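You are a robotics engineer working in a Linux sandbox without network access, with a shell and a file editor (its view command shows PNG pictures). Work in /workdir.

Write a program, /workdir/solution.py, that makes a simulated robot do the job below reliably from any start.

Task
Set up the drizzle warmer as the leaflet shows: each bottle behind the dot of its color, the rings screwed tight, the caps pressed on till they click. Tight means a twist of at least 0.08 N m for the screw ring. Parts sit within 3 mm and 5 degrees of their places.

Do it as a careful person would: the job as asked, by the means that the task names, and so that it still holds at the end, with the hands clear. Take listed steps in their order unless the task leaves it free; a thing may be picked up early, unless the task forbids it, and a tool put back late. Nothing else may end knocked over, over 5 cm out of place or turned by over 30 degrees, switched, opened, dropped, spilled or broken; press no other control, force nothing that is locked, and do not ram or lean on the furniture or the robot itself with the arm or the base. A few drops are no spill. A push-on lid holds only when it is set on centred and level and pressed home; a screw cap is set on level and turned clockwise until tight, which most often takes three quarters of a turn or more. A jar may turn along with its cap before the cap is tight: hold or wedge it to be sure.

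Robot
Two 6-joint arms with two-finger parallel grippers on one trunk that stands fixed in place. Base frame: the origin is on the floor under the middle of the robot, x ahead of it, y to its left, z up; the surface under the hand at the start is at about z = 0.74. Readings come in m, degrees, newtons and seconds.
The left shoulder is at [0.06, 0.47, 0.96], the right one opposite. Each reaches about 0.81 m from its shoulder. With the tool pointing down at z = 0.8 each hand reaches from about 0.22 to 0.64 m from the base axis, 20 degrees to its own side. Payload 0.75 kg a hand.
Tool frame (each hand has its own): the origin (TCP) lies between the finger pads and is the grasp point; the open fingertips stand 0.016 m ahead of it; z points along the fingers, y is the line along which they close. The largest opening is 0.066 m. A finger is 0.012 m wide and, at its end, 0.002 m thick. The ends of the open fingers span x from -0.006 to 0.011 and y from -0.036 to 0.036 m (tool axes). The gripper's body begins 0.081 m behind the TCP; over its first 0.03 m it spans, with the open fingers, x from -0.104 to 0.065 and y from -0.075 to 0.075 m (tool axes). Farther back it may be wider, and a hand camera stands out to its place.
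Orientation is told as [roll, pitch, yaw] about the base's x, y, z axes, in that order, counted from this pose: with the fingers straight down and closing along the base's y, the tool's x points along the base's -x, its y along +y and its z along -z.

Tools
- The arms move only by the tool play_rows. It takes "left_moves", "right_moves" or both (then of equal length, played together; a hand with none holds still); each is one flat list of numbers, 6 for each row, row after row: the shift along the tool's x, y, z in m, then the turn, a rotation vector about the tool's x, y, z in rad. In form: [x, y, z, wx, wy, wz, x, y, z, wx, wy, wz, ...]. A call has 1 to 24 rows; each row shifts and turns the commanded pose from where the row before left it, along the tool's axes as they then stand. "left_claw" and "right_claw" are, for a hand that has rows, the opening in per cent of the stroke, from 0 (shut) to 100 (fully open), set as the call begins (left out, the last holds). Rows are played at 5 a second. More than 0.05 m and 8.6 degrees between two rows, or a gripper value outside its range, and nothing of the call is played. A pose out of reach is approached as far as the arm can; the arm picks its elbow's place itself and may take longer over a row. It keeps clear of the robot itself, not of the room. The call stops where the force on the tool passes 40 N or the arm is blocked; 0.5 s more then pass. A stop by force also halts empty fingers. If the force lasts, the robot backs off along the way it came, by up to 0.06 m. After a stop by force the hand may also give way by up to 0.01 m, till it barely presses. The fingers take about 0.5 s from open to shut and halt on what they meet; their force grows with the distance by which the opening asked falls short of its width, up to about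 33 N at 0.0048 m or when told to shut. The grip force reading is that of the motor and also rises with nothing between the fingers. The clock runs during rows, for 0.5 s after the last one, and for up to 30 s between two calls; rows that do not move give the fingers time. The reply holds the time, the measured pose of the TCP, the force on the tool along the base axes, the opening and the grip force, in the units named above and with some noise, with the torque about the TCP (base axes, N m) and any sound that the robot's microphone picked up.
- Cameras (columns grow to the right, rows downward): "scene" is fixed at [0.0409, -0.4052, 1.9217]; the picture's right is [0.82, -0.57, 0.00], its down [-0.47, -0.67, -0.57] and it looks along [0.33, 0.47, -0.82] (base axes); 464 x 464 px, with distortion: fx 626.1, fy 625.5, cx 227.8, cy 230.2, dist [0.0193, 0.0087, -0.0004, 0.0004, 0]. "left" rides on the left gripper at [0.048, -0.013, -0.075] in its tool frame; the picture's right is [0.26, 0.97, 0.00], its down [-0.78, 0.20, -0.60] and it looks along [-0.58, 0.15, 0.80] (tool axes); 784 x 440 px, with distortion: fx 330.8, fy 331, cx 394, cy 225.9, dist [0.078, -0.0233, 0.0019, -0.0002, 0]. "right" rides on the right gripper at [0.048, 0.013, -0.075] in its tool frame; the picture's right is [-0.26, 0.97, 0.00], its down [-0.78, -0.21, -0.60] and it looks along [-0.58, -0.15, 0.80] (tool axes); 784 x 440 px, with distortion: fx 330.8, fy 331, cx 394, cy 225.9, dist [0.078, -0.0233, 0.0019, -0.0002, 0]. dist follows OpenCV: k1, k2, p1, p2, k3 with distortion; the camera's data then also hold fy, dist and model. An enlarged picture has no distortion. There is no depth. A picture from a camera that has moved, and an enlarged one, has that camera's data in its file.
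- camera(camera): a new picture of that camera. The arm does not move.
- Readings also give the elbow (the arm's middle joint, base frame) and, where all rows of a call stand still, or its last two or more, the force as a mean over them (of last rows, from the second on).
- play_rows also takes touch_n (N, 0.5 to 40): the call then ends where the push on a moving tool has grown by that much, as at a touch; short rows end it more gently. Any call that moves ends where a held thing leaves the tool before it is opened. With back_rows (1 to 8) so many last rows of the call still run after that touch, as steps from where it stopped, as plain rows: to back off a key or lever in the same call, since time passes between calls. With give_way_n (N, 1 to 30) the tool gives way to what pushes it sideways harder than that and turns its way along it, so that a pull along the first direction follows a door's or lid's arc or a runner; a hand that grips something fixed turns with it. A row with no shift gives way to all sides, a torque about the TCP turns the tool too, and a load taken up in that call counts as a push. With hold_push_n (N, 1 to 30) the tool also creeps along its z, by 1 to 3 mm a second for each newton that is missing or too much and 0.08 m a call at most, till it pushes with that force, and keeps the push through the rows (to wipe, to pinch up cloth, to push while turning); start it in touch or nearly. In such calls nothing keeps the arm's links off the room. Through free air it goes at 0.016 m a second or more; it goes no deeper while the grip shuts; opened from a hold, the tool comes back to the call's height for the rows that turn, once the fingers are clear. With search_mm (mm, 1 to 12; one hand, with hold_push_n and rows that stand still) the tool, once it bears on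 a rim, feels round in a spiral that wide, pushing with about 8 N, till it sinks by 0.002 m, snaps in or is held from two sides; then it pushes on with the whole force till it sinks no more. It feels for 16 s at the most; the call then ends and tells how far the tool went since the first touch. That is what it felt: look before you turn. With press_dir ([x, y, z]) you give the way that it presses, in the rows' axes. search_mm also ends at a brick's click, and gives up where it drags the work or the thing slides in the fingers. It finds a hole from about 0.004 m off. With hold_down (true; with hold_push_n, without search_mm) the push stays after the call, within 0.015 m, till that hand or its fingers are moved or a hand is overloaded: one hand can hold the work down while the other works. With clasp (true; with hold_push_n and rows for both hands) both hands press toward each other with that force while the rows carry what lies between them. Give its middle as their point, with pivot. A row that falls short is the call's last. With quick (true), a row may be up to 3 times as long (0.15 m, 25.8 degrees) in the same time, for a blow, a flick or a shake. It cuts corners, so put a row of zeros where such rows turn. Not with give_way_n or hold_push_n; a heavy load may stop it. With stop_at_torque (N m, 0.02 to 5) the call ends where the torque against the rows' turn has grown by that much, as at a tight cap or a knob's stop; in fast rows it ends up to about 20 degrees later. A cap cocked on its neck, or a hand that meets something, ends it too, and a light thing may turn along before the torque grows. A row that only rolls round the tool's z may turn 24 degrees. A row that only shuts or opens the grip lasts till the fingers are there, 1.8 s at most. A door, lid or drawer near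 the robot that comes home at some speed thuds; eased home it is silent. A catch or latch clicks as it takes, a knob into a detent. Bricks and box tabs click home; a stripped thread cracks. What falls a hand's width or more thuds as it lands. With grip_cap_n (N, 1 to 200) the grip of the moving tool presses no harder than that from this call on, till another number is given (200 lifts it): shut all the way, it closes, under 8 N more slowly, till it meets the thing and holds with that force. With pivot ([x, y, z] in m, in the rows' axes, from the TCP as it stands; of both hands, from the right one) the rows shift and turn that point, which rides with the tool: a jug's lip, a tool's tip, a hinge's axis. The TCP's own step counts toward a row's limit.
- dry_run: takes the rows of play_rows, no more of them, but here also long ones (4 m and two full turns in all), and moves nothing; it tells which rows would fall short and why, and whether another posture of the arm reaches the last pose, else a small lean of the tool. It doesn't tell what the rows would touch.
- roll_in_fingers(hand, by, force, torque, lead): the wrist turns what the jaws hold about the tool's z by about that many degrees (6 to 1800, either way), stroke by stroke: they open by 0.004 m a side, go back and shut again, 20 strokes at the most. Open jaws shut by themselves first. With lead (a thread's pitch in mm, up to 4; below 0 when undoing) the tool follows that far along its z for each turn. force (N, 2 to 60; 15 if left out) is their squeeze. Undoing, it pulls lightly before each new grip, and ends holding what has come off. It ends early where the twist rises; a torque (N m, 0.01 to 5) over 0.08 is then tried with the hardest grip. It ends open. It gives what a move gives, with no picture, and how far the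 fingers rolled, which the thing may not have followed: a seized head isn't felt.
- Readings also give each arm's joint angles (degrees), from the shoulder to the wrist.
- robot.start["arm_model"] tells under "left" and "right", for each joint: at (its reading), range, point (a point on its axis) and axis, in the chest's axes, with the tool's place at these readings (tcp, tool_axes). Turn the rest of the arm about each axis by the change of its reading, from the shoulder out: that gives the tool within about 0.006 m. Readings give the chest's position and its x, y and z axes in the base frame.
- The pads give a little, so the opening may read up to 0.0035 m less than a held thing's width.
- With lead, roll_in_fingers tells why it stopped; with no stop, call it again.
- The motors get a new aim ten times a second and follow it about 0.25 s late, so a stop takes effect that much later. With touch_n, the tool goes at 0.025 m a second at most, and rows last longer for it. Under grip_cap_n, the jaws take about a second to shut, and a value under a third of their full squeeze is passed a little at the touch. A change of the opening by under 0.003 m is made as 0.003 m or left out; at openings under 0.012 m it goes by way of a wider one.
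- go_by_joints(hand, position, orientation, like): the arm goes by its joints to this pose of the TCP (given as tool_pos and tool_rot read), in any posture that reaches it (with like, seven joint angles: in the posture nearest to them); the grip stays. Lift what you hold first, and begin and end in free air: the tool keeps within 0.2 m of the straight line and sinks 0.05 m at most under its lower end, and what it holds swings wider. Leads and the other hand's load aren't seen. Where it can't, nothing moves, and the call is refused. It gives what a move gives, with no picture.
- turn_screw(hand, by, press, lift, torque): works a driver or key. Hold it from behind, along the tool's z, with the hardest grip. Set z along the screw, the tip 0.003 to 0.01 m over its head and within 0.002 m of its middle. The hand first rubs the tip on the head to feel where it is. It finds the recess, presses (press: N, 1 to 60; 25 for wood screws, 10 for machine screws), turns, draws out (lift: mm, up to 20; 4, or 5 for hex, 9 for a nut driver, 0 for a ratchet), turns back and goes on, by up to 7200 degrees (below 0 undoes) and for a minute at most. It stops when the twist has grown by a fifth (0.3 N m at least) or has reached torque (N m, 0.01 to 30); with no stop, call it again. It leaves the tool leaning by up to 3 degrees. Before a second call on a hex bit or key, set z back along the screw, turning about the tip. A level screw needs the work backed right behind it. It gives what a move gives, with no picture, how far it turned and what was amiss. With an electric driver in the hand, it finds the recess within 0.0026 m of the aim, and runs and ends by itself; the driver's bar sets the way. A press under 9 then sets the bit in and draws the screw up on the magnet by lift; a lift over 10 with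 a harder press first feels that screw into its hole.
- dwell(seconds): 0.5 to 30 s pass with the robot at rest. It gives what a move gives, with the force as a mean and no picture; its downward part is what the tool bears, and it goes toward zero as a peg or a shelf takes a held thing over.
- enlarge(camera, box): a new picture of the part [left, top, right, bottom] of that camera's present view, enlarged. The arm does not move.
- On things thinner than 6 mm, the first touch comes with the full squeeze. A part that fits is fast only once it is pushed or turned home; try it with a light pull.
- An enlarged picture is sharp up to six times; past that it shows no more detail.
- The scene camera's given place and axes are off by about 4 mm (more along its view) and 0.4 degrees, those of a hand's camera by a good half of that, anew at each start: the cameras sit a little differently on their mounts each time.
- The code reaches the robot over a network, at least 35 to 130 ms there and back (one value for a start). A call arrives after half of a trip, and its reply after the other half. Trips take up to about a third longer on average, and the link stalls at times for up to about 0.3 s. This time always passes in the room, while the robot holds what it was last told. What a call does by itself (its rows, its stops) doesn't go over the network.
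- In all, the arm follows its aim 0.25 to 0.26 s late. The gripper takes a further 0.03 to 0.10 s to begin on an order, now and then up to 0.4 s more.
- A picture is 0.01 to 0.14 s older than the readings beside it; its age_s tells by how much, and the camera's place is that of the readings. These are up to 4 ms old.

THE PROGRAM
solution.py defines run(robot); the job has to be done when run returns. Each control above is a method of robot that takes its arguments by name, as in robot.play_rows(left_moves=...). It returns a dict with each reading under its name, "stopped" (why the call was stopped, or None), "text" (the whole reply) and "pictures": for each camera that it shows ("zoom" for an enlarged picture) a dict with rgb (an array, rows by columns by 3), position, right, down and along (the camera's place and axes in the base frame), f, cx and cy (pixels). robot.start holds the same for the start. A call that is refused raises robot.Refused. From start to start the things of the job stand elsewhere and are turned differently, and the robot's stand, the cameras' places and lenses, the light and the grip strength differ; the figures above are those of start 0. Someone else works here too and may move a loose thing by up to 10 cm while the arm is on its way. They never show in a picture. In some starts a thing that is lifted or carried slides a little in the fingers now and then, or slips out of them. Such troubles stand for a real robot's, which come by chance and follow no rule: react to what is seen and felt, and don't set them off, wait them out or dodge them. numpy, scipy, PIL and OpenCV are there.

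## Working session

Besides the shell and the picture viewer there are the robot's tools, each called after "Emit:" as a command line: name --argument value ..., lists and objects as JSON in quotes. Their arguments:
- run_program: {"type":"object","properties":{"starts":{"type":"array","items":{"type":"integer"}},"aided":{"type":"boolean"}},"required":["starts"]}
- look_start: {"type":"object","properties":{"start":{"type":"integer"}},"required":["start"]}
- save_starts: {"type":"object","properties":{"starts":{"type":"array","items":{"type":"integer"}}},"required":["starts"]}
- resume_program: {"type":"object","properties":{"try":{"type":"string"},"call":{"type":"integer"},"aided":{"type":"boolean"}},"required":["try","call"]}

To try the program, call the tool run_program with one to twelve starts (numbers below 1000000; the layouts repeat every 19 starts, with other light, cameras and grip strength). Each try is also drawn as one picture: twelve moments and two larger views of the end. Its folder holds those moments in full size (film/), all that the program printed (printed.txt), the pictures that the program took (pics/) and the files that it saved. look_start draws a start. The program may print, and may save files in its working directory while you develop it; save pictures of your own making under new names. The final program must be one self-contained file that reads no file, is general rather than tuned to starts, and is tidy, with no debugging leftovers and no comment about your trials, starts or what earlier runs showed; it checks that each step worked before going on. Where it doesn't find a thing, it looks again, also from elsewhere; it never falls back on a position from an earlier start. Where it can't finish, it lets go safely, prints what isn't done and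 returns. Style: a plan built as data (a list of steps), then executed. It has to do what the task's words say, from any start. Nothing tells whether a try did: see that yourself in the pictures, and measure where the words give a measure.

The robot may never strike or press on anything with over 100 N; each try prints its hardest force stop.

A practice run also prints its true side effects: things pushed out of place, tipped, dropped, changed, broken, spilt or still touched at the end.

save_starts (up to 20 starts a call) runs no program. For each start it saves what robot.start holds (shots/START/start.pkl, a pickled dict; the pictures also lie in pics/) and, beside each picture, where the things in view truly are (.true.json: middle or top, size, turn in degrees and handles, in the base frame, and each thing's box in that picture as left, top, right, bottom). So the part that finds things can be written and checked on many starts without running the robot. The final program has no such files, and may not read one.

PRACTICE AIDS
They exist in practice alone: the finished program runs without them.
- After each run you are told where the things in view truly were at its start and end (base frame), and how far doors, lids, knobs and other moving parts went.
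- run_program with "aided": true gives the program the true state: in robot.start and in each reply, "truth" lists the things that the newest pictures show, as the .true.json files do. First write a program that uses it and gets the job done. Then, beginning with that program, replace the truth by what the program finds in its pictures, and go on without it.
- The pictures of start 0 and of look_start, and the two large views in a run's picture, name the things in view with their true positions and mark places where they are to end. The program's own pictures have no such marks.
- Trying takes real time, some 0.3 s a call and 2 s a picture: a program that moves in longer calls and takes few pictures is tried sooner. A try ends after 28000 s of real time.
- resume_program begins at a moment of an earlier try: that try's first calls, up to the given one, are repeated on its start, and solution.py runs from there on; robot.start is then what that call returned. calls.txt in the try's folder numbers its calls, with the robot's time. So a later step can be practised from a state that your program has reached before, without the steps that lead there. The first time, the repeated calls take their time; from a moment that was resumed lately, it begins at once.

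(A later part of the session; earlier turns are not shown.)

```bash
cd /workdir && cat src/60*.py src/65*.py
```

```text
# ---------------------------------------------------------------------------------------------
# The work place: what is where, and moving about in it
# ---------------------------------------------------------------------------------------------

# Tool poses (x, y, z; yaw, tilt, lean in degrees) that show the whole table and exercise all joints.
SURVEY = {
    "left": [(0.26, 0.12, 1.08, -90, -20, 20), (0.30, 0.26, 1.00, -30, -20, 0), (0.26, 0.26, 1.04, 0, -10, -10),
             (0.30, 0.44, 1.00, -10, -10, -20), (0.44, 0.34, 1.04, 10, -20, 0), (0.48, 0.08, 1.08, 70, -10, -20),
             (0.48, 0.32, 1.04, 90, -20, -20), (0.50, 0.46, 1.04, 100, -10, 10), (0.32, 0.54, 1.00, 10, -10, 10),
             (0.56, 0.57, 1.08, -90, -20, 0), (0.60, 0.38, 1.05, -120, -20, 0), (0.56, 0.20, 1.08, -150, -20, 20),
             (0.48, 0.18, 1.08, -150, -20, 0), (0.26, 0.57, 1.00, -90, -10, 0)],
    "right": [(0.54, -0.30, 1.06, 110, 10, 0), (0.48, -0.24, 1.04, 140, -10, 10), (0.48, -0.12, 1.04, 160, -20, 0),
              (0.38, -0.22, 1.08, 100, -10, -10), (0.26, -0.20, 1.00, 80, 0, 0), (0.36, -0.08, 1.00, 40, 0, -15),
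              (0.26, 0.02, 1.00, 0, -10, 10), (0.44, -0.06, 1.08, -50, -20, 20)]}
PARKING = np.array([0.22, 0, 0.1])
CLUTTER_HEIGHT = 48
WALL_GAP, MOST_DIP = 0.03, 0.04
LEDGES = (WARMER_TOP, COVER_SEAT + COVER.height)


def colour_at(views, point, radius):
    """Median log colour of a level disc, relative to the table's tint."""
    disc = point + lattice(*[(-0.6, -0.2, 0.2, 0.6)] * 2, [0]) * radius / MM
    colours = [np.median(view.colours_at(disc), axis=0) - view.arm.table_tint for view in best_views(views, point, 4)]
    return np.median(colours, axis=0) if colours else np.zeros(3)


class World:
    def __init__(self, robot):
        self.arms = [Arm(robot, side) for side in SURVEY]
        self.things, self.wall = [], np.inf
        self.clutter, self.table = np.zeros(AREA.shape, np.uint16), np.ones(AREA.shape, bool)

    def all(self, name):
        return [thing for thing in self.things if thing.kind.name == name]

    def under(self, thing):
        """The parts of the bottle on which a thing sits, if it does."""
        return [other for other in self.things if other.placed and not other.kind.shape.long
                and norm((other.middle - thing.middle)[:2]) < 15 * MM]

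    def terrain(self, without=(), arm=None, more=()):
        """What is in the way; for an arm, that includes the other one unless it is parked."""
        heights = self.clutter.copy()
        for other in self.arms:
            if arm not in (None, other) and not other.parked:
                points, pads = arm_points(other, other.here[None], other.opening)
                for point, pad, row, column in zip(points[0], pads + 0.025, *AREA.cells(points[0])):
                    cv2.circle(heights, (int(column), int(row)), int(pad / AREA.cell), 1000, -1)
        held = [other.load.thing for other in self.arms if other.load]
        return Terrain(heights, [thing for thing in (*self.things, *more) if thing not in (*without, *held)], self.wall)

    # -- moving about

    def way(self, arm, goal):
        """Tool poses that lead up, across and down to a goal; on a long way they leave the soft arm room to dip."""
        terrain, start = self.terrain(arm=arm), arm.here
        dips = min(norm((goal - start)[:2, 3]) / 4, MOST_DIP), 0
        for dip, detour, height in itertools.product(dips, (0, 0.12, 0.2), np.arange(min(start[2, 3], goal[2, 3]), 1.15, 0.02)):
            up, over = (shifted(pose, Z * max(height - pose[2, 3], 0)) for pose in (start, goal))
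            aside = [shifted(pose, -Y * max(pose[1, 3] + detour - self.wall, 0)) for pose in (up, over)]
            stops = [arm.within_reach(pose) for pose in (up, *aside, over)]
            postures = np.array([arm.readings_for(pose) for pose in stops])
            sweep = np.vstack([np.linspace(a, b, int(abs(b - a).max() / (4 * DEG)) + (4 if norm(b - a) else 1))
                               for a, b in zip(postures, postures[1:])])
            if terrain.passable(arm, np.array([shifted(arm.tool_pose(q, arm.errors), -Z * dip) for q in sweep])):
                return stops
        raise Setback(f"the {arm.side} arm finds no free way")

    def travel(self, arm, goal):
        for other in self.arms:
            if other is not arm and not other.load:
                self.park(other)
        self.carry_on(arm, goal)

    def stand_offs(self, arm, pose, offset, sight, hiders):
        """Tool poses that hold the part beside a pose, clear of everything; the best views of `sight` come first."""
        tool, terrain, load, options = shifted(arm.load.tool_for(pose), offset), self.terrain(), arm.load, []
        for step in lattice((-20, 20, 55), (-70, -35, 0, 35, 70), [0]) @ turn(Z * yaw_of(tool)).T:
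            goals = (arm.within_reach(shifted(tool, step + Z * more)) for more in np.arange(0, 0.2, 0.015))
            goal = next((goal for goal in goals if terrain.passable(arm, goal[None])), None)
            if goal is not None:
                seen = Outline(*sight.solid, arm.view_from(goal), [*hiders, Thing(load.thing.kind, goal @ load.hold).solid])
                worth = (1 / (np.linalg.norm((seen.points - pose[:3, 3])[:, :2], axis=1) + 5 * MM)).sum()
                options.append((8 * norm((goal - tool)[:3, 3]) - np.log(worth + 1), goal))
        return [goal for _, goal in sorted(options, key=lambda option: option[0])]

    def carry_on(self, arm, goal):
        goal = arm.within_reach(goal)
        up, *across = self.way(arm, goal)
        arm.parked = False
        if up[2, 3] > arm.here[2, 3] + 4 * MM:
            arm.move(up)
        for last, stop in zip([up] + across, across):
            if norm(difference(stop, last)) > 1e-6 and not arm.go(arm.readings_for(stop)):
                raise Setback(f"the {arm.side} arm was stopped on its way: {arm.reply['stopped']}")
        if goal[2, 3] < across[-1][2, 3] - 4 * MM:
            arm.move(goal)

    def park(self, arm):
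        if not arm.parked:
            if arm.here[2, 3] < 1.0:
                arm.move(arm.within_reach(shifted(arm.here, Z * (1.0 - arm.here[2, 3]))))
            parking = hand_pose(arm.shoulder + PARKING, 0)
            if arm.here[1, 3] > self.wall - 0.15:
                arm.go(arm.readings_for(arm.within_reach(shifted(arm.here, Y * (self.wall - 0.15 - arm.here[1, 3])))))
            arm.go(arm.readings_for(parking))
            arm.parked = True

    # -- taking stock

    def photograph(self):
        views = []
        for arm in self.arms[::-1]:
            self.park(arm)
        for arm in self.arms:
            arm.grip(STROKE)
            arm.parked = False
            for x, y, z, yaw, tilt, lean in SURVEY[arm.side]:
                arm.jump(arm.joints(frame((x, y, z), turn(Z * yaw * DEG) @ turn(X * lean * DEG) @ turn(-Y * tilt * DEG) @ DOWN)))
                views.append(arm.look())
            self.park(arm)
        return views

    def take_stock(self, views):
        """Calibrates the arms on the views and finds the kit in them."""
        for arm in self.arms:
            arm.finger_sights = []
            arm.sight_fingers([view for view in views if view.arm is arm][:8])
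        for gate, slack in ((8 * DEG, 20), (0.5 * DEG, 2)):
            points, sightings = feature_tracks(views, gate)
            adjust_bundle(self.arms, views, points, sightings, slack=slack)
        for arm in self.arms:
            arm.table_tint = table_tint([view for view in views if view.arm is arm])
        self.things = []
        self.find_kinds(Search(views, AREA), ("warmer", "cover", "liner", "stand", "bottle", "ring"))
        marked = [thing for thing in self.things if len(thing.kind.marks) and thing.support > thing.kind.sure]
        marks, mark_sightings = landmark_tracks(marked, views)
        everything, heights = np.vstack([points, marks]), [TABLE + m[2] for thing in marked for m in thing.kind.marks]
        misses = adjust_bundle(self.arms, views, everything,
                               np.vstack([sightings, mark_sightings + [0, len(points), 0, 0, 0]]), heights, slack=3)
        for thing in self.things:
            thing.pose[2, 3] = TABLE
            thing.pose = Fit(thing.kind.shape, thing.pose, best_views(views, thing.middle, 6), on_table(thing, 3)).pose
        firm = np.bincount(sightings[:, 1].astype(int), misses[:len(sightings)] > 1.5) == 0
        self.map_clutter(views, everything[:len(points)][firm])
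        self.find_kinds(self.search(views, AREA), ("cap", "thermometer", "nozzle"))

    def find_kinds(self, search, names):
        for kind in (KINDS[name] for name in names):
            self.things += search.find(kind, self.things, kind.count, kind.rests[:2 if kind.name == "cap" else 1])

    def search(self, views, grid):
        """A search that keeps to the table and leaves out the bulky things which are no part of the kit."""
        search, cells = Search(views, grid), AREA.cells(grid.floor)
        search.rule_out(grid.grown((self.clutter[cells] > 0) | ~self.table[cells], 2 * MM))
        return search

    def map_clutter(self, views, points):
        """Finds the table's edges and the bulky things that stand on it; tall ones are taken as slopes."""
        bare, seen = bare_map(views, AREA, self.things)
        clear = AREA.grown(AREA.grown((bare > 0.8) & (seen > 0.1), -15 * MM), 15 * MM)
        rows, columns = (np.nonzero(clear.mean(axis) > 0.12)[0] for axis in (1, 0))
        self.table = np.zeros(AREA.shape, bool)
        self.table[:rows.max(), columns.min():] = True
        self.wall = AREA.floor[rows.max(), 0, 1] + WALL_GAP
        foreign = ndimage.binary_fill_holes((bare < 0.3) & (seen > 0.1) & AREA.grown(self.table, -8 * MM))
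        blobs, count = ndimage.label(AREA.grown(AREA.grown(foreign, -19 * MM), 21 * MM))
        self.clutter = (ndimage.binary_fill_holes(blobs) * CLUTTER_HEIGHT).astype(np.uint16)
        high = points[points[:, 2] > TABLE + 0.025]
        for label in range(1, count + 1):
            own = high[blobs[AREA.cells(high)] == label]
            if len(own) > 15 and np.percentile(own[:, 2], 80) > TABLE + CLUTTER_HEIGHT * MM:
                weights = np.ones(len(own))
                for _ in range(8):
                    plane = np.linalg.lstsq(np.c_[own[:, :2], np.ones(len(own))] * weights[:, None], own[:, 2] * weights)[0]
                    weights = 1 / np.hypot(own[:, :2] @ plane[:2] + plane[2] - own[:, 2], 5 * MM)
                cells = AREA.grown(blobs == label, 6 * MM)
                self.clutter[cells] = np.clip((AREA.floor[cells][:, :2] @ plane[:2] + plane[2] - TABLE) / MM + 12, 12, 290)

    def match_colours(self, views):
        """Gives every bottle the slot behind the dot that is most like the dot on its top."""
        bottles, warmer = self.all("bottle"), self.all("warmer")[0]
        dots = np.array([colour_at(views, apply(warmer.pose, np.array([x, DOT_Y, 50]) * MM), DOT_RADIUS * MM) for x in SLOT_X])
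        tops = np.array([colour_at(views, apply(bottle.pose, Z * BOTTLE.height), 4 * MM) for bottle in bottles])
        gaps = np.linalg.norm((tops - tops.mean(0))[:, None] - (dots - dots.mean(0)), axis=2)
        for bottle, slot in zip(bottles, min(itertools.permutations(range(4)), key=lambda p: gaps[range(4), p].sum())):
            bottle.slot = slot

    # -- looking closer

    def examine(self, point, radius, count=3, arms=None):
        """Views of the surroundings of a point, from directions as different as can be reached."""
        best = None
        for arm in arms or [arm for arm in self.arms if not arm.load]:
            terrain = self.terrain(arm=arm if arms else None)
            turns = np.array([hand_pose(np.zeros(3), yaw * DEG, tilt * DEG)
                              for yaw in range(0, 360, 15) for tilt in (-18, -3, 12, 27)] * 3)
            spans = np.repeat([0.14 + radius, 0.2 + radius, 0.28 + radius], len(turns) // 3)
            cameras = turns @ arm.mount
            rays = cameras[:, :3, 2]
            poses = turns.copy()
            poses[:, :3, 3] = point - rays * spans[:, None] - cameras[:, :3, 3]
            costs = strain(arm, poses) + 12 * spans + 4 * np.maximum(0.7 + rays[:, 2], 0)
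            fine = np.isfinite(costs)
            if fine.any():
                sight = point - rays[fine, None] * np.linspace(0.045, 0.2, 20)[:, None]
                costs[fine] += np.where(terrain.room(arm, poses[fine], STROKE) > 13 * MM, 0, np.inf)
                costs[fine] += 4 * (terrain.gaps(sight).min(1) < 5 * MM)
            chosen, total = [], 0.0
            for _ in range(count):
                apart = np.arccos(np.clip((rays @ rays[chosen].T).max(1, initial=0), -1, 1))
                worth = 6 * np.minimum(apart, 1) - costs
                chosen.append(worth.argmax())
                total += worth.max()
            if np.isfinite(total) and (best is None or total > best[0]):
                best = (total, arm, sorted(poses[chosen], key=lambda pose: arm.joints(pose)[5]))
        if best is None:
            raise Setback("no camera can be brought near enough")
        _, arm, poses = best
        views = []
        for pose in poses:
            self.travel(arm, pose)
            if arm.opening < STROKE - 3 * MM:
                arm.grip(STROKE)
            views.append(arm.look(point, radius))
        return views

    def sightings(self, thing, views, grid, count):
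        """Where a thing may be, the likeliest first: on the table or, after a fall, on or against the warmer."""
        kind, others, middle = thing.kind, self.others(thing), grid.floor.mean((0, 1))
        found = self.search(views, grid).find(kind, others, count)
        if kind.holds and not (found and found[0].support > kind.sure):
            poses = slanted_poses(kind.shape, views, middle, [other.solid for other in others]) if kind.shape.long else []
            strays = []
            for stray in (Thing(kind, pose) for pose in [*poses, thing.seat] if pose is not None):
                fit = Fit(kind.shape, stray.pose, views, anyhow(stray, 1.5), solids_round(stray, others))
                strays.append(Thing(kind, fit.pose, fit.support - 0.05))
            if not kind.shape.long:
                search = Search(views, grid)
                search.rule_out(~grid.under(self.all("warmer")[0], kind.shape.radius))
                strays += search.find(kind, [other for other in others if not other.kind.shape.long], 1,
                                      [shifted(rest, Z * ledge) for rest in kind.rests for ledge in LEDGES])
            found += sorted(strays, key=lambda stray: -stray.support)[:1]
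        return sorted((guess for guess in found if guess.support > SEEN * kind.sure), key=lambda guess: -guess.support)

    def inspect(self, thing, point):
        """Looks for a thing close round a point; notes its pose and returns True if it is there."""
        shape = thing.kind.shape
        radius = max(shape.radius, shape.height / 2) + 18 * MM
        for _ in range(3):
            grid = Grid(point - radius, point + radius, AREA.cell if radius > 0.05 else 0.7 * MM)
            found = self.sightings(thing, self.examine(point, radius, 4), grid, 1)
            if not found or found[0].support < SEEN * thing.kind.sure + 0.05:
                break
            point, last = found[0].middle, point
            if norm(point - last) < 0.5 * radius:
                self.relocate(thing, found[0].pose)
                thing.support = 1.0
                return True
        return False

    def others(self, thing):
        return [other for other in self.things if other is not thing and not other.lost
                and not (other.placed and thing.kind.name == "warmer")]

    def relocate(self, thing, pose):
        """Notes a thing's new pose; what is set up in the warmer goes along with it."""
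        if thing.kind.name == "warmer":
            for other in self.things:
                if other.placed:
                    other.pose = pose @ inverse(thing.pose) @ other.pose
        thing.pose, thing.lost = pose, False

    def find_again(self, thing):
        """Looks for a thing where it was, then round about, then all over the table."""
        last, shape = thing.middle, thing.kind.shape
        thing.lost = True
        ground = Terrain(self.clutter, self.others(thing), self.wall).layers[(*AREA.cells(last), 0)] * MM
        last[2] = min(last[2], TABLE + ground + shape.height / 2)
        if self.inspect(thing, last):
            return
        reach = 0.12 + max(shape.radius, shape.height / 2)
        for wide in (False, True):
            if wide:
                guesses = self.search(self.photograph(), AREA).find(thing.kind, self.others(thing), 3)
            else:
                views = self.examine(np.r_[last[:2], TABLE], 0.13, 5)
                guesses = self.sightings(thing, views, Grid(last - reach, last + reach, AREA.cell), 3)
            if any(guess.support > SEEN * thing.kind.sure and self.inspect(thing, guess.middle) for guess in guesses):
                return
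        raise Setback(f"a {thing.kind.name} is nowhere to be seen")

    def find_lost(self):
        for thing in self.things:
            if thing.lost:
                self.find_again(thing)

    def free_spots(self, thing, terrain, count):
        """Places to which a thing at the origin may be shifted with room round it; those within easy reach first."""
        outline = Grid((-0.15, -0.15), (0.15, 0.15), AREA.cell).under(thing, 18 * MM).astype(np.float32)
        free = (self.table & (terrain.layers[..., 0] == 0)).astype(np.float32)
        room = cv2.filter2D(free, -1, outline, borderType=cv2.BORDER_CONSTANT) > outline.sum() - 0.5
        spots = AREA.floor[room][::7]
        middle = np.c_[np.full(len(spots), 0.34), np.clip(spots[:, 1], -0.02, 0.06)]
        chosen = []
        spots = spots[np.argsort(np.linalg.norm((spots[:, :2] - middle) * [1, 0.6], axis=1))]
        while len(spots) and len(chosen) < count:
            chosen.append(spots[0])
            spots = spots[np.linalg.norm(spots - spots[0], axis=1) > 0.06]
        return chosen

    def stations(self, thing):
        """Choices for every place and way in which a thing may be set down in between."""
        kind, terrain = thing.kind, self.terrain([thing])
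        standing = [rest for rest in kind.rests if rest[2, 2] > 0.9]
        lying = [rest for rest in kind.rests if abs(rest[2, 2]) < 0.9 and thing.pose[2, 2] < 0.9]
        yaws = np.arange(0, 2 * np.pi, 15 * DEG)
        rests = [flat(0, 0, 0, yaw) @ rest for some, turns in ((standing, yaws[:12 if kind.shape.long else 1]), (lying, yaws[::2]))
                 for rest in some for yaw in turns]
        return [Choices(self.arms, kind, shifted(rest, spot), terrain, 0.04) for rest in rests
                for spot in self.free_spots(Thing(kind, rest), terrain, 5 if kind.shape.long else 16)]

    def best_move(self, things, seat, rise, bearers=()):
        """The cheapest first move that brings one of some like things toward a seat."""
        kind = things[0].kind
        finish = Choices(self.arms, kind, seat, self.terrain([*things, *bearers]), rise)
        starts = [Choices(self.arms, kind, thing.pose, self.terrain([thing, *self.under(thing)]), 0.05, 24 * DEG)
                  for thing in things]
        moves = [route(self.arms, thing, start, finish) for thing, start in zip(things, starts)]
        least = 3 * finish.cost.min() + HOP_COST
        if min(move.cost for move in moves) > least:
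            easiest = int(np.argmin([start.cost.min() + 3 * lean_of(thing.pose) for thing, start in zip(things, starts)]))
            moves.append(route(self.arms, things[easiest], starts[easiest], finish, self.stations(things[easiest])))
        return min(moves, key=lambda move: move.cost)

    def clearing_move(self, thing, later):
        """The move that brings a thing to the front, if the things `later` would get in the way of it."""
        now = Choices(self.arms, thing.kind, thing.pose, self.terrain([thing]), 0.05)
        then = Choices(self.arms, thing.kind, thing.pose, self.terrain([thing, *self.all("bottle")], more=later), 0.05)
        if then.cost.min() > now.cost.min() + HOP_COST / 2:
            stations = self.stations(thing)
            return route(self.arms, thing, now, min(stations, key=lambda s: s.cost[0].min()), stations, False)


# ---------------------------------------------------------------------------------------------
# Taking parts up and setting them down
# ---------------------------------------------------------------------------------------------

MOST_HOPS = 6
SLIDE = 15 * MM  # of a part that the fingers catch again where it is thinner
DROOP = 1.5 * DEG / 0.1  # of a part pinched by a wall, for the distance from the fingers to its middle


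class Load:
    """A part between an arm's fingers; `hold` is its pose in the tool's frame.

    `refuge` tells where it can be set down: the pose to let go of it in, and the one it then takes.
    """

    def __init__(self, thing, hold, grip, opening, refuge):
        self.thing, self.grip, self.refuge = thing, grip, refuge
        self.hold = swung(hold, FINGERTIP, grip.pinch * DROOP * np.cross(hold[:3, 2], hold[:3, 3] - FINGERTIP))
        self.opening = min(opening, grip.width)

    @property
    def points(self):
        surface = self.thing.kind.shape.surface
        return apply(self.hold, surface[::len(surface) // 150 + 1])

    def tool_for(self, pose):
        return pose @ inverse(self.hold)

    def follow(self, arm):
        self.thing.pose = arm.here @ self.hold
        if arm.opening < 0.4 * self.opening - 1.2 * MM or "left the tool" in (arm.reply["stopped"] or ""):
            arm.load, self.thing.lost = None, True
            raise Setback(f"the {self.thing.kind.name} slipped out of the fingers")
        if arm.opening < self.opening - 4 * MM:
            self.thing.pose = shifted(self.thing.pose, -Z * SLIDE)
            self.hold, self.opening = inverse(arm.here) @ self.thing.pose, arm.opening
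            raise Setback(f"the {self.thing.kind.name} slid down between the fingers")


def clearing_height(thing, tool, way=Z):
    """How far the tool has to draw back for its fingertips to be well clear of a thing."""
    return max(((thing.points - apply(tool, FINGERTIP)) @ way).max() + 10 * MM, 18 * MM)


def take(world, move):
    """Goes to a part, looks whether it is still there, and picks it up."""
    arm, thing, hold, kind = move.arm, move.thing, move.hold, move.thing.kind
    out = way_out(kind, thing.pose)
    rise = clearing_height(thing, thing.pose @ hold.tool, out)
    arm.grip(hold.grip.opening)
    world.travel(arm, shifted(thing.pose @ hold.tool, out * (rise + 18 * MM)))
    views = [arm.look(thing.points, 8 * MM)]
    freedom = on_table(thing, 2.5) if thing.at_rest else anyhow(thing, 1.5)
    fit = Fit(kind.shape, thing.pose, views, freedom, solids_round(thing, world.others(thing)))
    if not thing.shown_by(fit):
        thing.lost = True
        raise Setback(f"the {kind.name} is not where it was")
    thing.pose = fit.pose
    if righted(thing, views) is not fit.pose:
        thing.lost = True
        raise Setback(f"the {kind.name} seems to lie the other way round")
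    grasp = thing.pose @ hold.tool
    top = shifted(grasp, out * rise)
    arm.shunned.append(grasp)
    arm.settle(shifted(top, -out * 6 * MM), shifted(top, out * 8 * MM), FINGERTIP, 1.2 * MM)
    arm.settle(grasp, top, FINGERTIP, 1.8 * MM, afresh=False)
    if arm.miss(grasp, FINGERTIP)[2] < -1.5 * MM:
        arm.lower(grasp, FINGERTIP)
    arrived = norm(arm.miss(grasp, FINGERTIP)) < 3.5 * MM
    if arrived:
        arm.grip(0, rows=4)
    if not -4.5 * MM < arm.opening - hold.grip.width < 2 * MM + SLACK * hold.grip.pinch:
        thing.lost = True
        raise Setback(f"the fingers did not {'close on' if arrived else 'get down beside'} the {kind.name}")
    arm.shunned.pop()
    thing.seat, astray = move.target if move.station is None else None, not thing.at_rest
    offset = arm.miss(grasp, FINGERTIP) @ arm.here[:3, :3] * [1, 0, 1]
    taken = grasp @ inverse(move.final.tool)
    arm.load = Load(thing, shifted(inverse(move.final.tool), offset), hold.grip, arm.opening,
                    (taken, taken) if move.station is None else (move.target, move.station))
    arm.lift(60 * MM if astray else 20 * MM)
    if astray:
        with contextlib.suppress(Setback):
            check_hold(arm)


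def check_hold(arm, view=None):
    """Finds out how the part sits between the fingers; it may have slid."""
    load, shape = arm.load, arm.load.thing.kind.shape
    view = view or arm.look(load.thing.points, 6 * MM)
    axes, pivot = arm.here[:3, :3], apply(arm.here, FINGERTIP - 4 * MM * Z)
    spin, fits = min(0.1 / shape.radius, 3), []
    poses = [swung(load.thing.pose, pivot, axes[:, 1] * pitch * DEG) for pitch in ([0, -5, 5, 10] if shape is PROBE else [0])]
    for slide in (1, 4):
        spins = 0.3 * spin, slide * spin, 0.3 * spin
        fits.append(max((Fit(shape, pose, [view], freedoms((slide, 0.3, slide), spins, axes, pose[:3, 3] - pivot))
                         for pose in poses), key=lambda fit: fit.support))
        if fits[0].support > max(load.thing.kind.sure, 0.6):
            break
    fit = fits[-1] if fits[-1].support > fits[0].support + 0.05 else fits[0]
    if fit.support < SEEN * load.thing.kind.sure:
        raise Setback(f"the {load.thing.kind.name} cannot be made out between the fingers")
    load.hold, load.thing.pose = inverse(arm.here) @ fit.pose, fit.pose


def let_go(arm):
    thing, opening = arm.load.thing, arm.load.grip.opening
    arm.rest()
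    arm.load = None
    arm.grip(opening, rows=2)
    arm.lift(clearing_height(thing, arm.here) + 18 * MM)


def set_down(world, arm):
    """Puts the held part on the table."""
    load, (target, station) = arm.load, arm.load.refuge
    world.travel(arm, shifted(load.tool_for(target), Z * 25 * MM))
    try:
        check_hold(arm)
    except Setback:
        target = shifted(target, Z * 2 * MM)
    else:
        target = shifted(target, Z * (TABLE - apply(target, load.thing.kind.shape.surface)[:, 2].min()))
    goal = load.tool_for(target)
    top = shifted(goal, Z * 16 * MM)
    arm.settle(shifted(goal, Z * 4 * MM), top, FINGERTIP, 1.5 * MM)
    arm.drop(shifted(goal, -Z * MM), top)
    let_go(arm)
    load.thing.pose = station


def bring(world, things, seat, rise, bearers=()):
    """Gets one of some like parts into a hand that can put it on a seat; returns that arm."""
    for _ in range(MOST_HOPS):
        world.find_lost()
        move = world.best_move(things, seat, rise, bearers)
        if not np.isfinite(move.cost):
            move.thing.lost = True
            raise Setback(f"no way is open to bring a {move.thing.kind.name} to its place")
        take(world, move)
        if move.station is None:
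            return move.arm
        set_down(world, move.arm)
        things = [move.thing]
    raise Setback(f"the {things[0].kind.name} does not come to lie as it should")


def leave_here(arm):
    """Lowers the held part onto whatever is under it."""
    thing = arm.load.thing
    arm.slide(Z * (TABLE - thing.points[:, 2].min()), touch_n=15)
    let_go(arm)
    thing.lost = True


def free_hands(world, anywhere=False):
    """After a setback: sets down whatever is held and draws both hands back."""
    for arm in world.arms:
        if not arm.load and not arm.parked:
            arm.rest()
            arm.grip(opening_for(arm.opening), rows=2)
            arm.lift(40 * MM)
    for arm in world.arms:
        if arm.load and anywhere:
            leave_here(arm)
        elif arm.load:
            arm.rest()
            arm.lift(50 * MM)
            set_down(world, arm)
```

```bash
cd /workdir && sed -n 1,330p src/70*.py
```

```text
# ---------------------------------------------------------------------------------------------
# The steps of the job
# ---------------------------------------------------------------------------------------------

SEATS = {"cover": [(0, COVER_SEAT)], "bottle": [(x, BOTTLE_SEAT) for x in SLOT_X],
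         "cap": [(x, BOTTLE_SEAT + CAP_SEAT) for x in SLOT_X], "ring": [(x, BOTTLE_SEAT + RING_SEAT) for x in SLOT_X]}
LINER_TOP, NECK_TOP, NOZZLE_TOP = LINER_SEAT + 46 * MM, BOTTLE.height, NOZZLE_SEAT + NOZZLE.height
HOLE_LEVEL, MOST_LEAN = COVER_SEAT + COVER.height - BOTTLE_SEAT, 2.5 * DEG
PROBE_MOUTH = flat(PROBE_HOLE[0] * MM, PROBE_HOLE[1] * MM, WARMER_TOP)
NECK, SPOUT = Shape(*BOTTLE.lofts[1:]), Shape(*NOZZLE.lofts[1:])
MOUTH = Shape(Loft([(20, 8), (50, 8)], at=PROBE_HOLE), WARMER.lofts[2])
# Where to aim, in mm along and across the hand, when an insertion has missed.
FEELING_ROUND = [(0, 0), (0, 0), (1.2, 0), (-1.2, 0), (0, 1.2)]
PECKS = [[(0, 0), (2.5, 0), (-2.5, 0)], [(0, 2.2), (0, -2.2), (0, 0)], [(5, 0), (-5, 0), (2.5, 2.5)],
         [(-2.5, -2.5), (2.5, -2.5), (-2.5, 2.5)]]
# How far a boxy part is pushed into its first corner (mm, along and across), try by try.
CORNER_PUSHES = [(1.2, 2), (2.2, 2.5), (1.2, 2), (0.4, 3), (3, 2)]
BOTTLE_PUSHES = [(1.5, 1.5), (1.5, 1.5), (2.5, 2.5), (0.7, 0.7)]
RING_GRIP, SNUG, TIGHT, HARDEST_PUSH = 17, 0.066, 0.11, 34
SWING_STEP, SLOW_STEP, BOTTLE_PLAY = np.array([5, 3, 7]) * DEG
LOOSE_TURNING, FULL_TURNING, MOST_TURNING = np.array([850, 1150, 2000]) * DEG


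def raised(pose, height):
    return pose @ frame(Z * height)


def hover(world, arm, pose):
    """Holds the part above a pose, so that the camera sees past it to what lies there."""
    tool = arm.load.tool_for(pose)
    step = -tool[:3, :3] @ [18 * MM, 0, 30 * MM]
    world.travel(arm, shifted(tool, np.r_[step[:2], max(step[2], 28 * MM)]))


def tip_in(arm, rim, half, tilts, way, push, deep, end):
    """Brings a boxy part into (way 1) or over (way -1) a rim: one corner first, then the rest.

    `rim` is the part's pose with its foot level with the rim; the other arguments are in mm and degrees.
    At the end of the arm's reach the part keeps some of its tilt.
    """
    load, sides = arm.load, np.sign((arm.shoulder - rim[:3, 3]) @ rim[:3, :2])
    corner = np.r_[sides * half, 0] * MM
    pitch, roll = rim[:3, 1] * sides[0] * tilts[0] * DEG, -rim[:3, 0] * sides[1] * tilts[1] * DEG

    def tool(spin, toward_corner, height):
        step = np.r_[sides * way * toward_corner, height] * MM
        return load.tool_for(shifted(swung(rim, apply(rim, corner), spin), rim[:3, :3] @ step))

    top = tool(pitch + roll, -3, 16)
    level = next((spin for spin in np.outer(np.arange(6) / 10, roll)
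                  if arm.readings_for(tool(spin, 0, -end))[1] < SHOULDER_STOP), 0.6 * roll)
    arm.settle(tool(pitch + roll, -3, 3), top, apply(load.hold, corner), MM)
    arm.drop(tool(pitch + roll, -3, -deep), top)
    arm.through([tool(spin, np.array(push), -deep) for spin in (pitch + roll, roll, level)])
    arm.through([tool(level, 0, -end)], 4 * MM)


def set_on(arm, pose, deep, aim):
    """Lowers a round part onto a pose, off it by `aim`, and `deep` beyond it."""
    forward = -unit(arm.here[:3, 0] * [1, 1, 0])
    goal = shifted(arm.load.tool_for(pose), np.dot(aim, [forward, np.cross(Z, forward)]) * MM)
    top = shifted(goal, Z * 14 * MM)
    arm.settle(shifted(goal, Z * 3 * MM), top, arm.load.hold[:3, 3])
    arm.drop(shifted(goal, -Z * deep), top)


def press_home(arm, goal):
    """Presses straight down, harder and harder, until a click is heard or the tool slips."""
    before = arm.clicks
    for _ in range(26):
        miss = difference(goal, arm.here)
        free = arm.play([nudged(arm.aim, np.r_[0.7 * miss[:2], -3 * MM, 0.5 * miss[3:]])])
        if arm.clicks > before or not free or arm.push > HARDEST_PUSH or max(miss[2], norm(miss[:2])) > 4 * MM:
            break


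def sunk(turned):
    """How far a ring has gone down its thread after being turned that far."""
    return np.minimum(turned / FULL_TURNING, 1) * (RING_START - RING_SEAT)


def short_of(arm, seat):
    """How far the held part is above its seat."""
    return arm.load.thing.pose[2, 3] - seat[2, 3]


def seated(arm, seat, slack=2.5 * MM):
    """Whether the held part has come down to its seat without giving way between the fingers."""
    if short_of(arm, seat) < slack:
        with contextlib.suppress(Setback):
            check_hold(arm)
    thing = arm.load.thing
    return short_of(arm, seat) < slack and lean_of(thing.pose) < min((slack + MM) / thing.kind.shape.radius, 6 * DEG)


def sits_on(thing, seat):
    """Whether a part stands upright on a seat."""
    shape, gap = thing.kind.shape, thing.pose - seat
    rise = abs(apply(gap, shape.surface[:, [0]] * X)[:, 2]).max()
    return rise < (4 if shape.long else 3) * MM and norm(gap[:2, 3]) < 8 * MM and lean_of(thing.pose) < 5 * DEG


def check_seat(thing, fit, least=SEEN):
    """Counts a part as loose again unless the fit shows it on its seat."""
    seat, thing.pose, thing.lost = thing.pose, fit.pose, fit.support < least * thing.kind.sure
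    if thing.lost or not sits_on(thing, seat):
        thing.placed, thing.lost = False, thing.lost or thing.kind.shape.long
        raise Setback(f"the {thing.kind.name} does not sit as it should")
    thing.pose = seat


class Job:
    def __init__(self, robot):
        self.world = World(robot)
        self.stacks = [{} for _ in SLOT_X]
        self.turned = [0.0 for _ in SLOT_X]

    @property
    def clicks(self):
        return sum(arm.clicks for arm in self.world.arms)

    def one(self, name):
        thing = self.world.all(name)[0]
        if thing.lost:
            self.world.find_again(thing)
        return thing

    def loose(self, name):
        return [thing for thing in self.world.all(name) if not thing.placed]

    def in_place(self, thing, place):
        """Whether a part is at its place on the warmer already: it may have slipped there, or been doubted wrongly."""
        thing.seat = self.one("warmer").pose @ place
        if thing.lost:
            self.world.find_again(thing)
        if sits_on(thing, thing.seat):
            thing.pose, thing.placed = thing.seat, True
        return thing.placed

    def solids(self, but=()):
        """What may hide some of the warmer and its contents."""
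        held = [arm.load.thing for arm in self.world.arms if arm.load]
        return [thing.solid for thing in self.world.things
                if (thing.placed and thing.kind.name != "liner" or thing in held) and thing not in but]

    def finish(self, arm, seat, slot=None):
        """Lets go of a part that has reached its seat."""
        thing = arm.load.thing
        let_go(arm)
        thing.pose, thing.placed = seat, True
        if slot is not None:
            self.stacks[slot][thing.kind.name] = thing
        return thing

    # -- looking

    def survey(self):
        world = self.world
        views = world.photograph()
        world.take_stock(views)
        for kind in KINDS.values():
            world.things += [Thing(kind, flat(0.4, 0.2, TABLE), 0) for _ in range(kind.count - len(world.all(kind.name)))]
        world.things = [thing for thing in world.things if len(thing.kind.holds) or thing.kind.name == "warmer"
                        or thing.support > thing.kind.sure]
        for thing in sorted(world.things, key=lambda thing: -thing.support):
            if thing.support < thing.kind.sure or thing.kind.name == "cap" and lean_of(thing.pose) > 45 * DEG:
                world.find_again(thing)
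        world.match_colours(views)

    def sight(self, thing, view):
        """Fits the warmer or its cover to a view; returns whether it is where it was."""
        fit = Fit(thing.kind.shape, thing.pose, [view], on_table(thing, 1.5), self.solids([thing]))
        if fit.support > 0.8 * thing.kind.sure:
            self.world.relocate(thing, fit.pose)
        return fit.support > 0.8 * thing.kind.sure

    def sight_from_beside(self, arm, name, pose, offset):
        """Holds the part beside the pose that it is to come to, and looks at it and at what it goes onto."""
        world, thing = self.world, self.one(name)
        hiders = self.solids([thing, arm.load.thing])
        for goal in world.stand_offs(arm, pose, offset, thing, hiders)[:5:2]:
            world.travel(arm, goal)
            view = arm.look()
            check_hold(arm, view if arm.load.thing.kind.shape.long else None)
            if self.sight(thing, view):
                return thing.pose
        self.one("warmer").lost = True
        raise Setback(f"the {name} is not where it was")

    def sight_top(self, slot, view):
        """Finds the top of a bottle, or of the nozzle on it, and returns the bottle's pose."""
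        stack = self.stacks[slot]
        own = stack.get("nozzle", stack["bottle"])
        shape = SPOUT if "ring" in stack else NOZZLE if "nozzle" in stack else NECK
        fit = Fit(shape, own.pose, [view], freedoms((1.5, 1.5, 0.2)), self.solids([own, stack["bottle"]]))
        if fit.support < SEEN * own.kind.sure:
            self.one("warmer").lost = True
            raise Setback(f"the top of bottle {slot + 1} is not where it was")
        step = (fit.pose - own.pose)[:3, 3] * [1, 1, 0]
        for thing in stack.values():
            thing.pose = shifted(thing.pose, step)
        return stack["bottle"].pose

    def aim_at_top(self, arm, slot, level):
        """Looks at the held part and the bottle's top in one picture; returns the bottle's pose."""
        over = raised(self.stacks[slot]["bottle"].pose, level)
        hover(self.world, arm, over)
        view = arm.look(np.vstack([arm.load.thing.points, over[:3, 3] - Z * 15 * MM]), 16 * MM)
        check_hold(arm, view)
        return self.sight_top(slot, view)

    def look_over(self, slot):
        """Looks at a bottle from three sides; returns the fit of every part of its stack, and its yaw."""
        world, stack = self.world, self.stacks[slot]
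        bottle, solids = stack["bottle"], self.solids(stack.values()) + [self.one("warmer").solid]
        views = world.examine(apply(bottle.pose, Z * (RING_SEAT + 8 * MM)), 0.04, 3, world.arms[:1])
        fits = {}
        for name, thing in stack.items():
            freedom = freedoms((1.5, 1.5, 1), (0.5, 0.5, 4)) if thing is bottle else freedoms((1.5, 1.5, 3), (2, 2, 0))
            others = solids + [other.solid for other in stack.values() if other is not thing]
            fits[name] = Fit(thing.kind.shape, thing.pose, views, freedom, others)
            if thing is bottle:
                singles = [Fit(BOTTLE, fits[name].pose, [view], freedoms((0.6, 0.6, 0.6), (0, 0, 3)), others) for view in views]
        yaws = [wrap(yaw_of(fit.pose) - yaw_of(self.one("cover").pose), np.pi / 2) for fit in (fits["bottle"], *singles)]
        return fits, float(np.median(yaws))

    # -- liner, cover and bottles

    def aim_at_warmer(self, arm, level):
        """Looks at the held part and the warmer from beside it, then brings the part over it."""
        warmer = self.sight_from_beside(arm, "warmer", raised(self.one("warmer").pose, level), np.array([-0.11, 0, 0.08]))
        self.world.travel(arm, shifted(arm.load.tool_for(raised(warmer, level)), Z * 0.035))
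        return warmer

    def leave_in_well(self, arm, seat):
        """Lets go of the liner or the cover and looks whether it has stayed level on its seat."""
        thing = self.finish(arm, seat)
        freedom = freedoms((1, 1, 2), (0.5, 1.5, 0.3), seat[:3, :3])
        check_seat(thing, Fit(thing.kind.shape, seat, [arm.look()], freedom))

    def put_liner(self):
        world = self.world
        if self.in_place(world.all("liner")[0], frame(Z * LINER_SEAT)):
            return
        above_seat = raised(self.one("warmer").pose, LINER_SEAT + 12 * MM)
        arm = bring(world, world.all("liner"), above_seat, 0.04, world.all("warmer"))
        for push in CORNER_PUSHES:
            warmer = self.aim_at_warmer(arm, WARMER_TOP)
            rim, seat = raised(warmer, WARMER_TOP), raised(warmer, LINER_SEAT)
            tip_in(arm, rim, (115, 25), (2.5, 10), 1, push, 5, 12)
            tips = apply(arm.load.tool_for(seat), [FINGERTIP + side * Y * STROKE / 2 for side in (1, -1)])
            early = max(TABLE + WARMER_TOP + 2 * MM - tips[:, 2].min(), 0)
            if short_of(arm, rim) < -4 * MM:
                arm.lower(arm.load.tool_for(raised(seat, early or -2 * MM)), arm.load.hold[:3, 3], 6 * MM, 8 * MM)
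            if seated(arm, seat, early + 2.5 * MM):
                self.leave_in_well(arm, seat)
                return
            arm.lift(0.05)
        raise Setback("the liner does not go into the well")

    def put_cover(self):
        world = self.world
        if self.in_place(world.all("cover")[0], frame(Z * COVER_SEAT)):
            return
        arm = bring(world, world.all("cover"), raised(self.one("warmer").pose, COVER_SEAT), 0.03, world.all("liner"))
        for push in CORNER_PUSHES:
            warmer = self.aim_at_warmer(arm, LINER_TOP)
            seat = raised(warmer, COVER_SEAT)
            tip_in(arm, raised(warmer, LINER_TOP), (116, 26), (2, 9), -1, push, 5, 7)
            arm.lower(arm.load.tool_for(raised(seat, -4 * MM)), arm.load.hold[:3, 3], 6 * MM, 8 * MM)
            if seated(arm, seat, 2 * MM):
                self.leave_in_well(arm, seat)
                return
            arm.lift(0.03)
        raise Setback("the cover does not go onto the liner")

    def bottle_seat(self, slot):
        return self.one("cover").pose @ flat(SLOT_X[slot] * MM, 0, BOTTLE_SEAT - COVER_SEAT)

    def clear_parts(self, *coming):
        """Brings forward the small parts that could not be reached once the `coming` ones are in place."""
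        world, warmer = self.world, self.one("warmer").pose
        later = [Thing(KINDS[name], warmer @ flat(x * MM, 0, level)) for name in coming for x, level in SEATS[name]]
        world.find_lost()
        for name in ("nozzle", "ring", "cap", "thermometer"):
            for thing in self.loose(name):
                move = world.clearing_move(thing, later)
                if move and np.isfinite(move.cost):
                    take(world, move)
                    set_down(world, move.arm)

    def put_bottle(self, slot):
        world = self.world
        bottle = self.stacks[slot]["bottle"] = next(bottle for bottle in world.all("bottle") if bottle.slot == slot)
        if self.in_place(bottle, flat(SLOT_X[slot] * MM, 0, BOTTLE_SEAT)):
            return
        arm = bring(world, [bottle], self.bottle_seat(slot), 0.06)
        for push in BOTTLE_PUSHES:
            self.sight_from_beside(arm, "cover", raised(self.bottle_seat(slot), HOLE_LEVEL), Z * 0.03)
            seat = self.bottle_seat(slot)
            world.travel(arm, arm.load.tool_for(raised(seat, HOLE_LEVEL + 0.028)))
            tip_in(arm, raised(seat, HOLE_LEVEL), (18, 18), (7, 7), 1, push, 4, 12)
            if short_of(arm, seat) < HOLE_LEVEL - 7 * MM:
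                arm.lower(arm.load.tool_for(raised(seat, 4 * MM)), arm.load.hold[:3, 3], 14 * MM, 10 * MM)
            arm.lower(arm.load.tool_for(raised(seat, -2 * MM)), arm.load.hold[:3, 3], 6 * MM, 6 * MM)
            if short_of(arm, seat) < 2.5 * MM:
                check_seat(self.finish(arm, seat), self.look_over(slot)[0]["bottle"], least=1)
                return
            arm.lift(0.03)
        raise Setback(f"bottle {slot + 1} does not go into its hole")

    # -- nozzles, rings and caps

    def bring_to_bottle(self, name, slot, level):
        """Takes up a loose part for a bottle; one that sits badly on that bottle comes first."""
        self.one("warmer")
        stack = self.stacks[slot]
        parts = [stack.pop(name)] if name in stack else self.loose(name)
        return bring(self.world, parts, raised(stack["bottle"].pose, level), 0.045, list(stack.values()))

    def put_nozzle(self, slot):
        arm = self.bring_to_bottle("nozzle", slot, NOZZLE_SEAT)
        for aim in FEELING_ROUND:
            bottle = self.aim_at_top(arm, slot, NECK_TOP)
            seat = raised(bottle, NOZZLE_SEAT)
            set_on(arm, raised(bottle, NECK_TOP), 7 * MM, aim)
            if short_of(arm, seat) < 4.5 * MM:
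                arm.slide(-Z * 4 * MM)
            if seated(arm, seat, 4 * MM):
                check_seat(self.finish(arm, seat, slot), self.look_over(slot)[0]["nozzle"])
```

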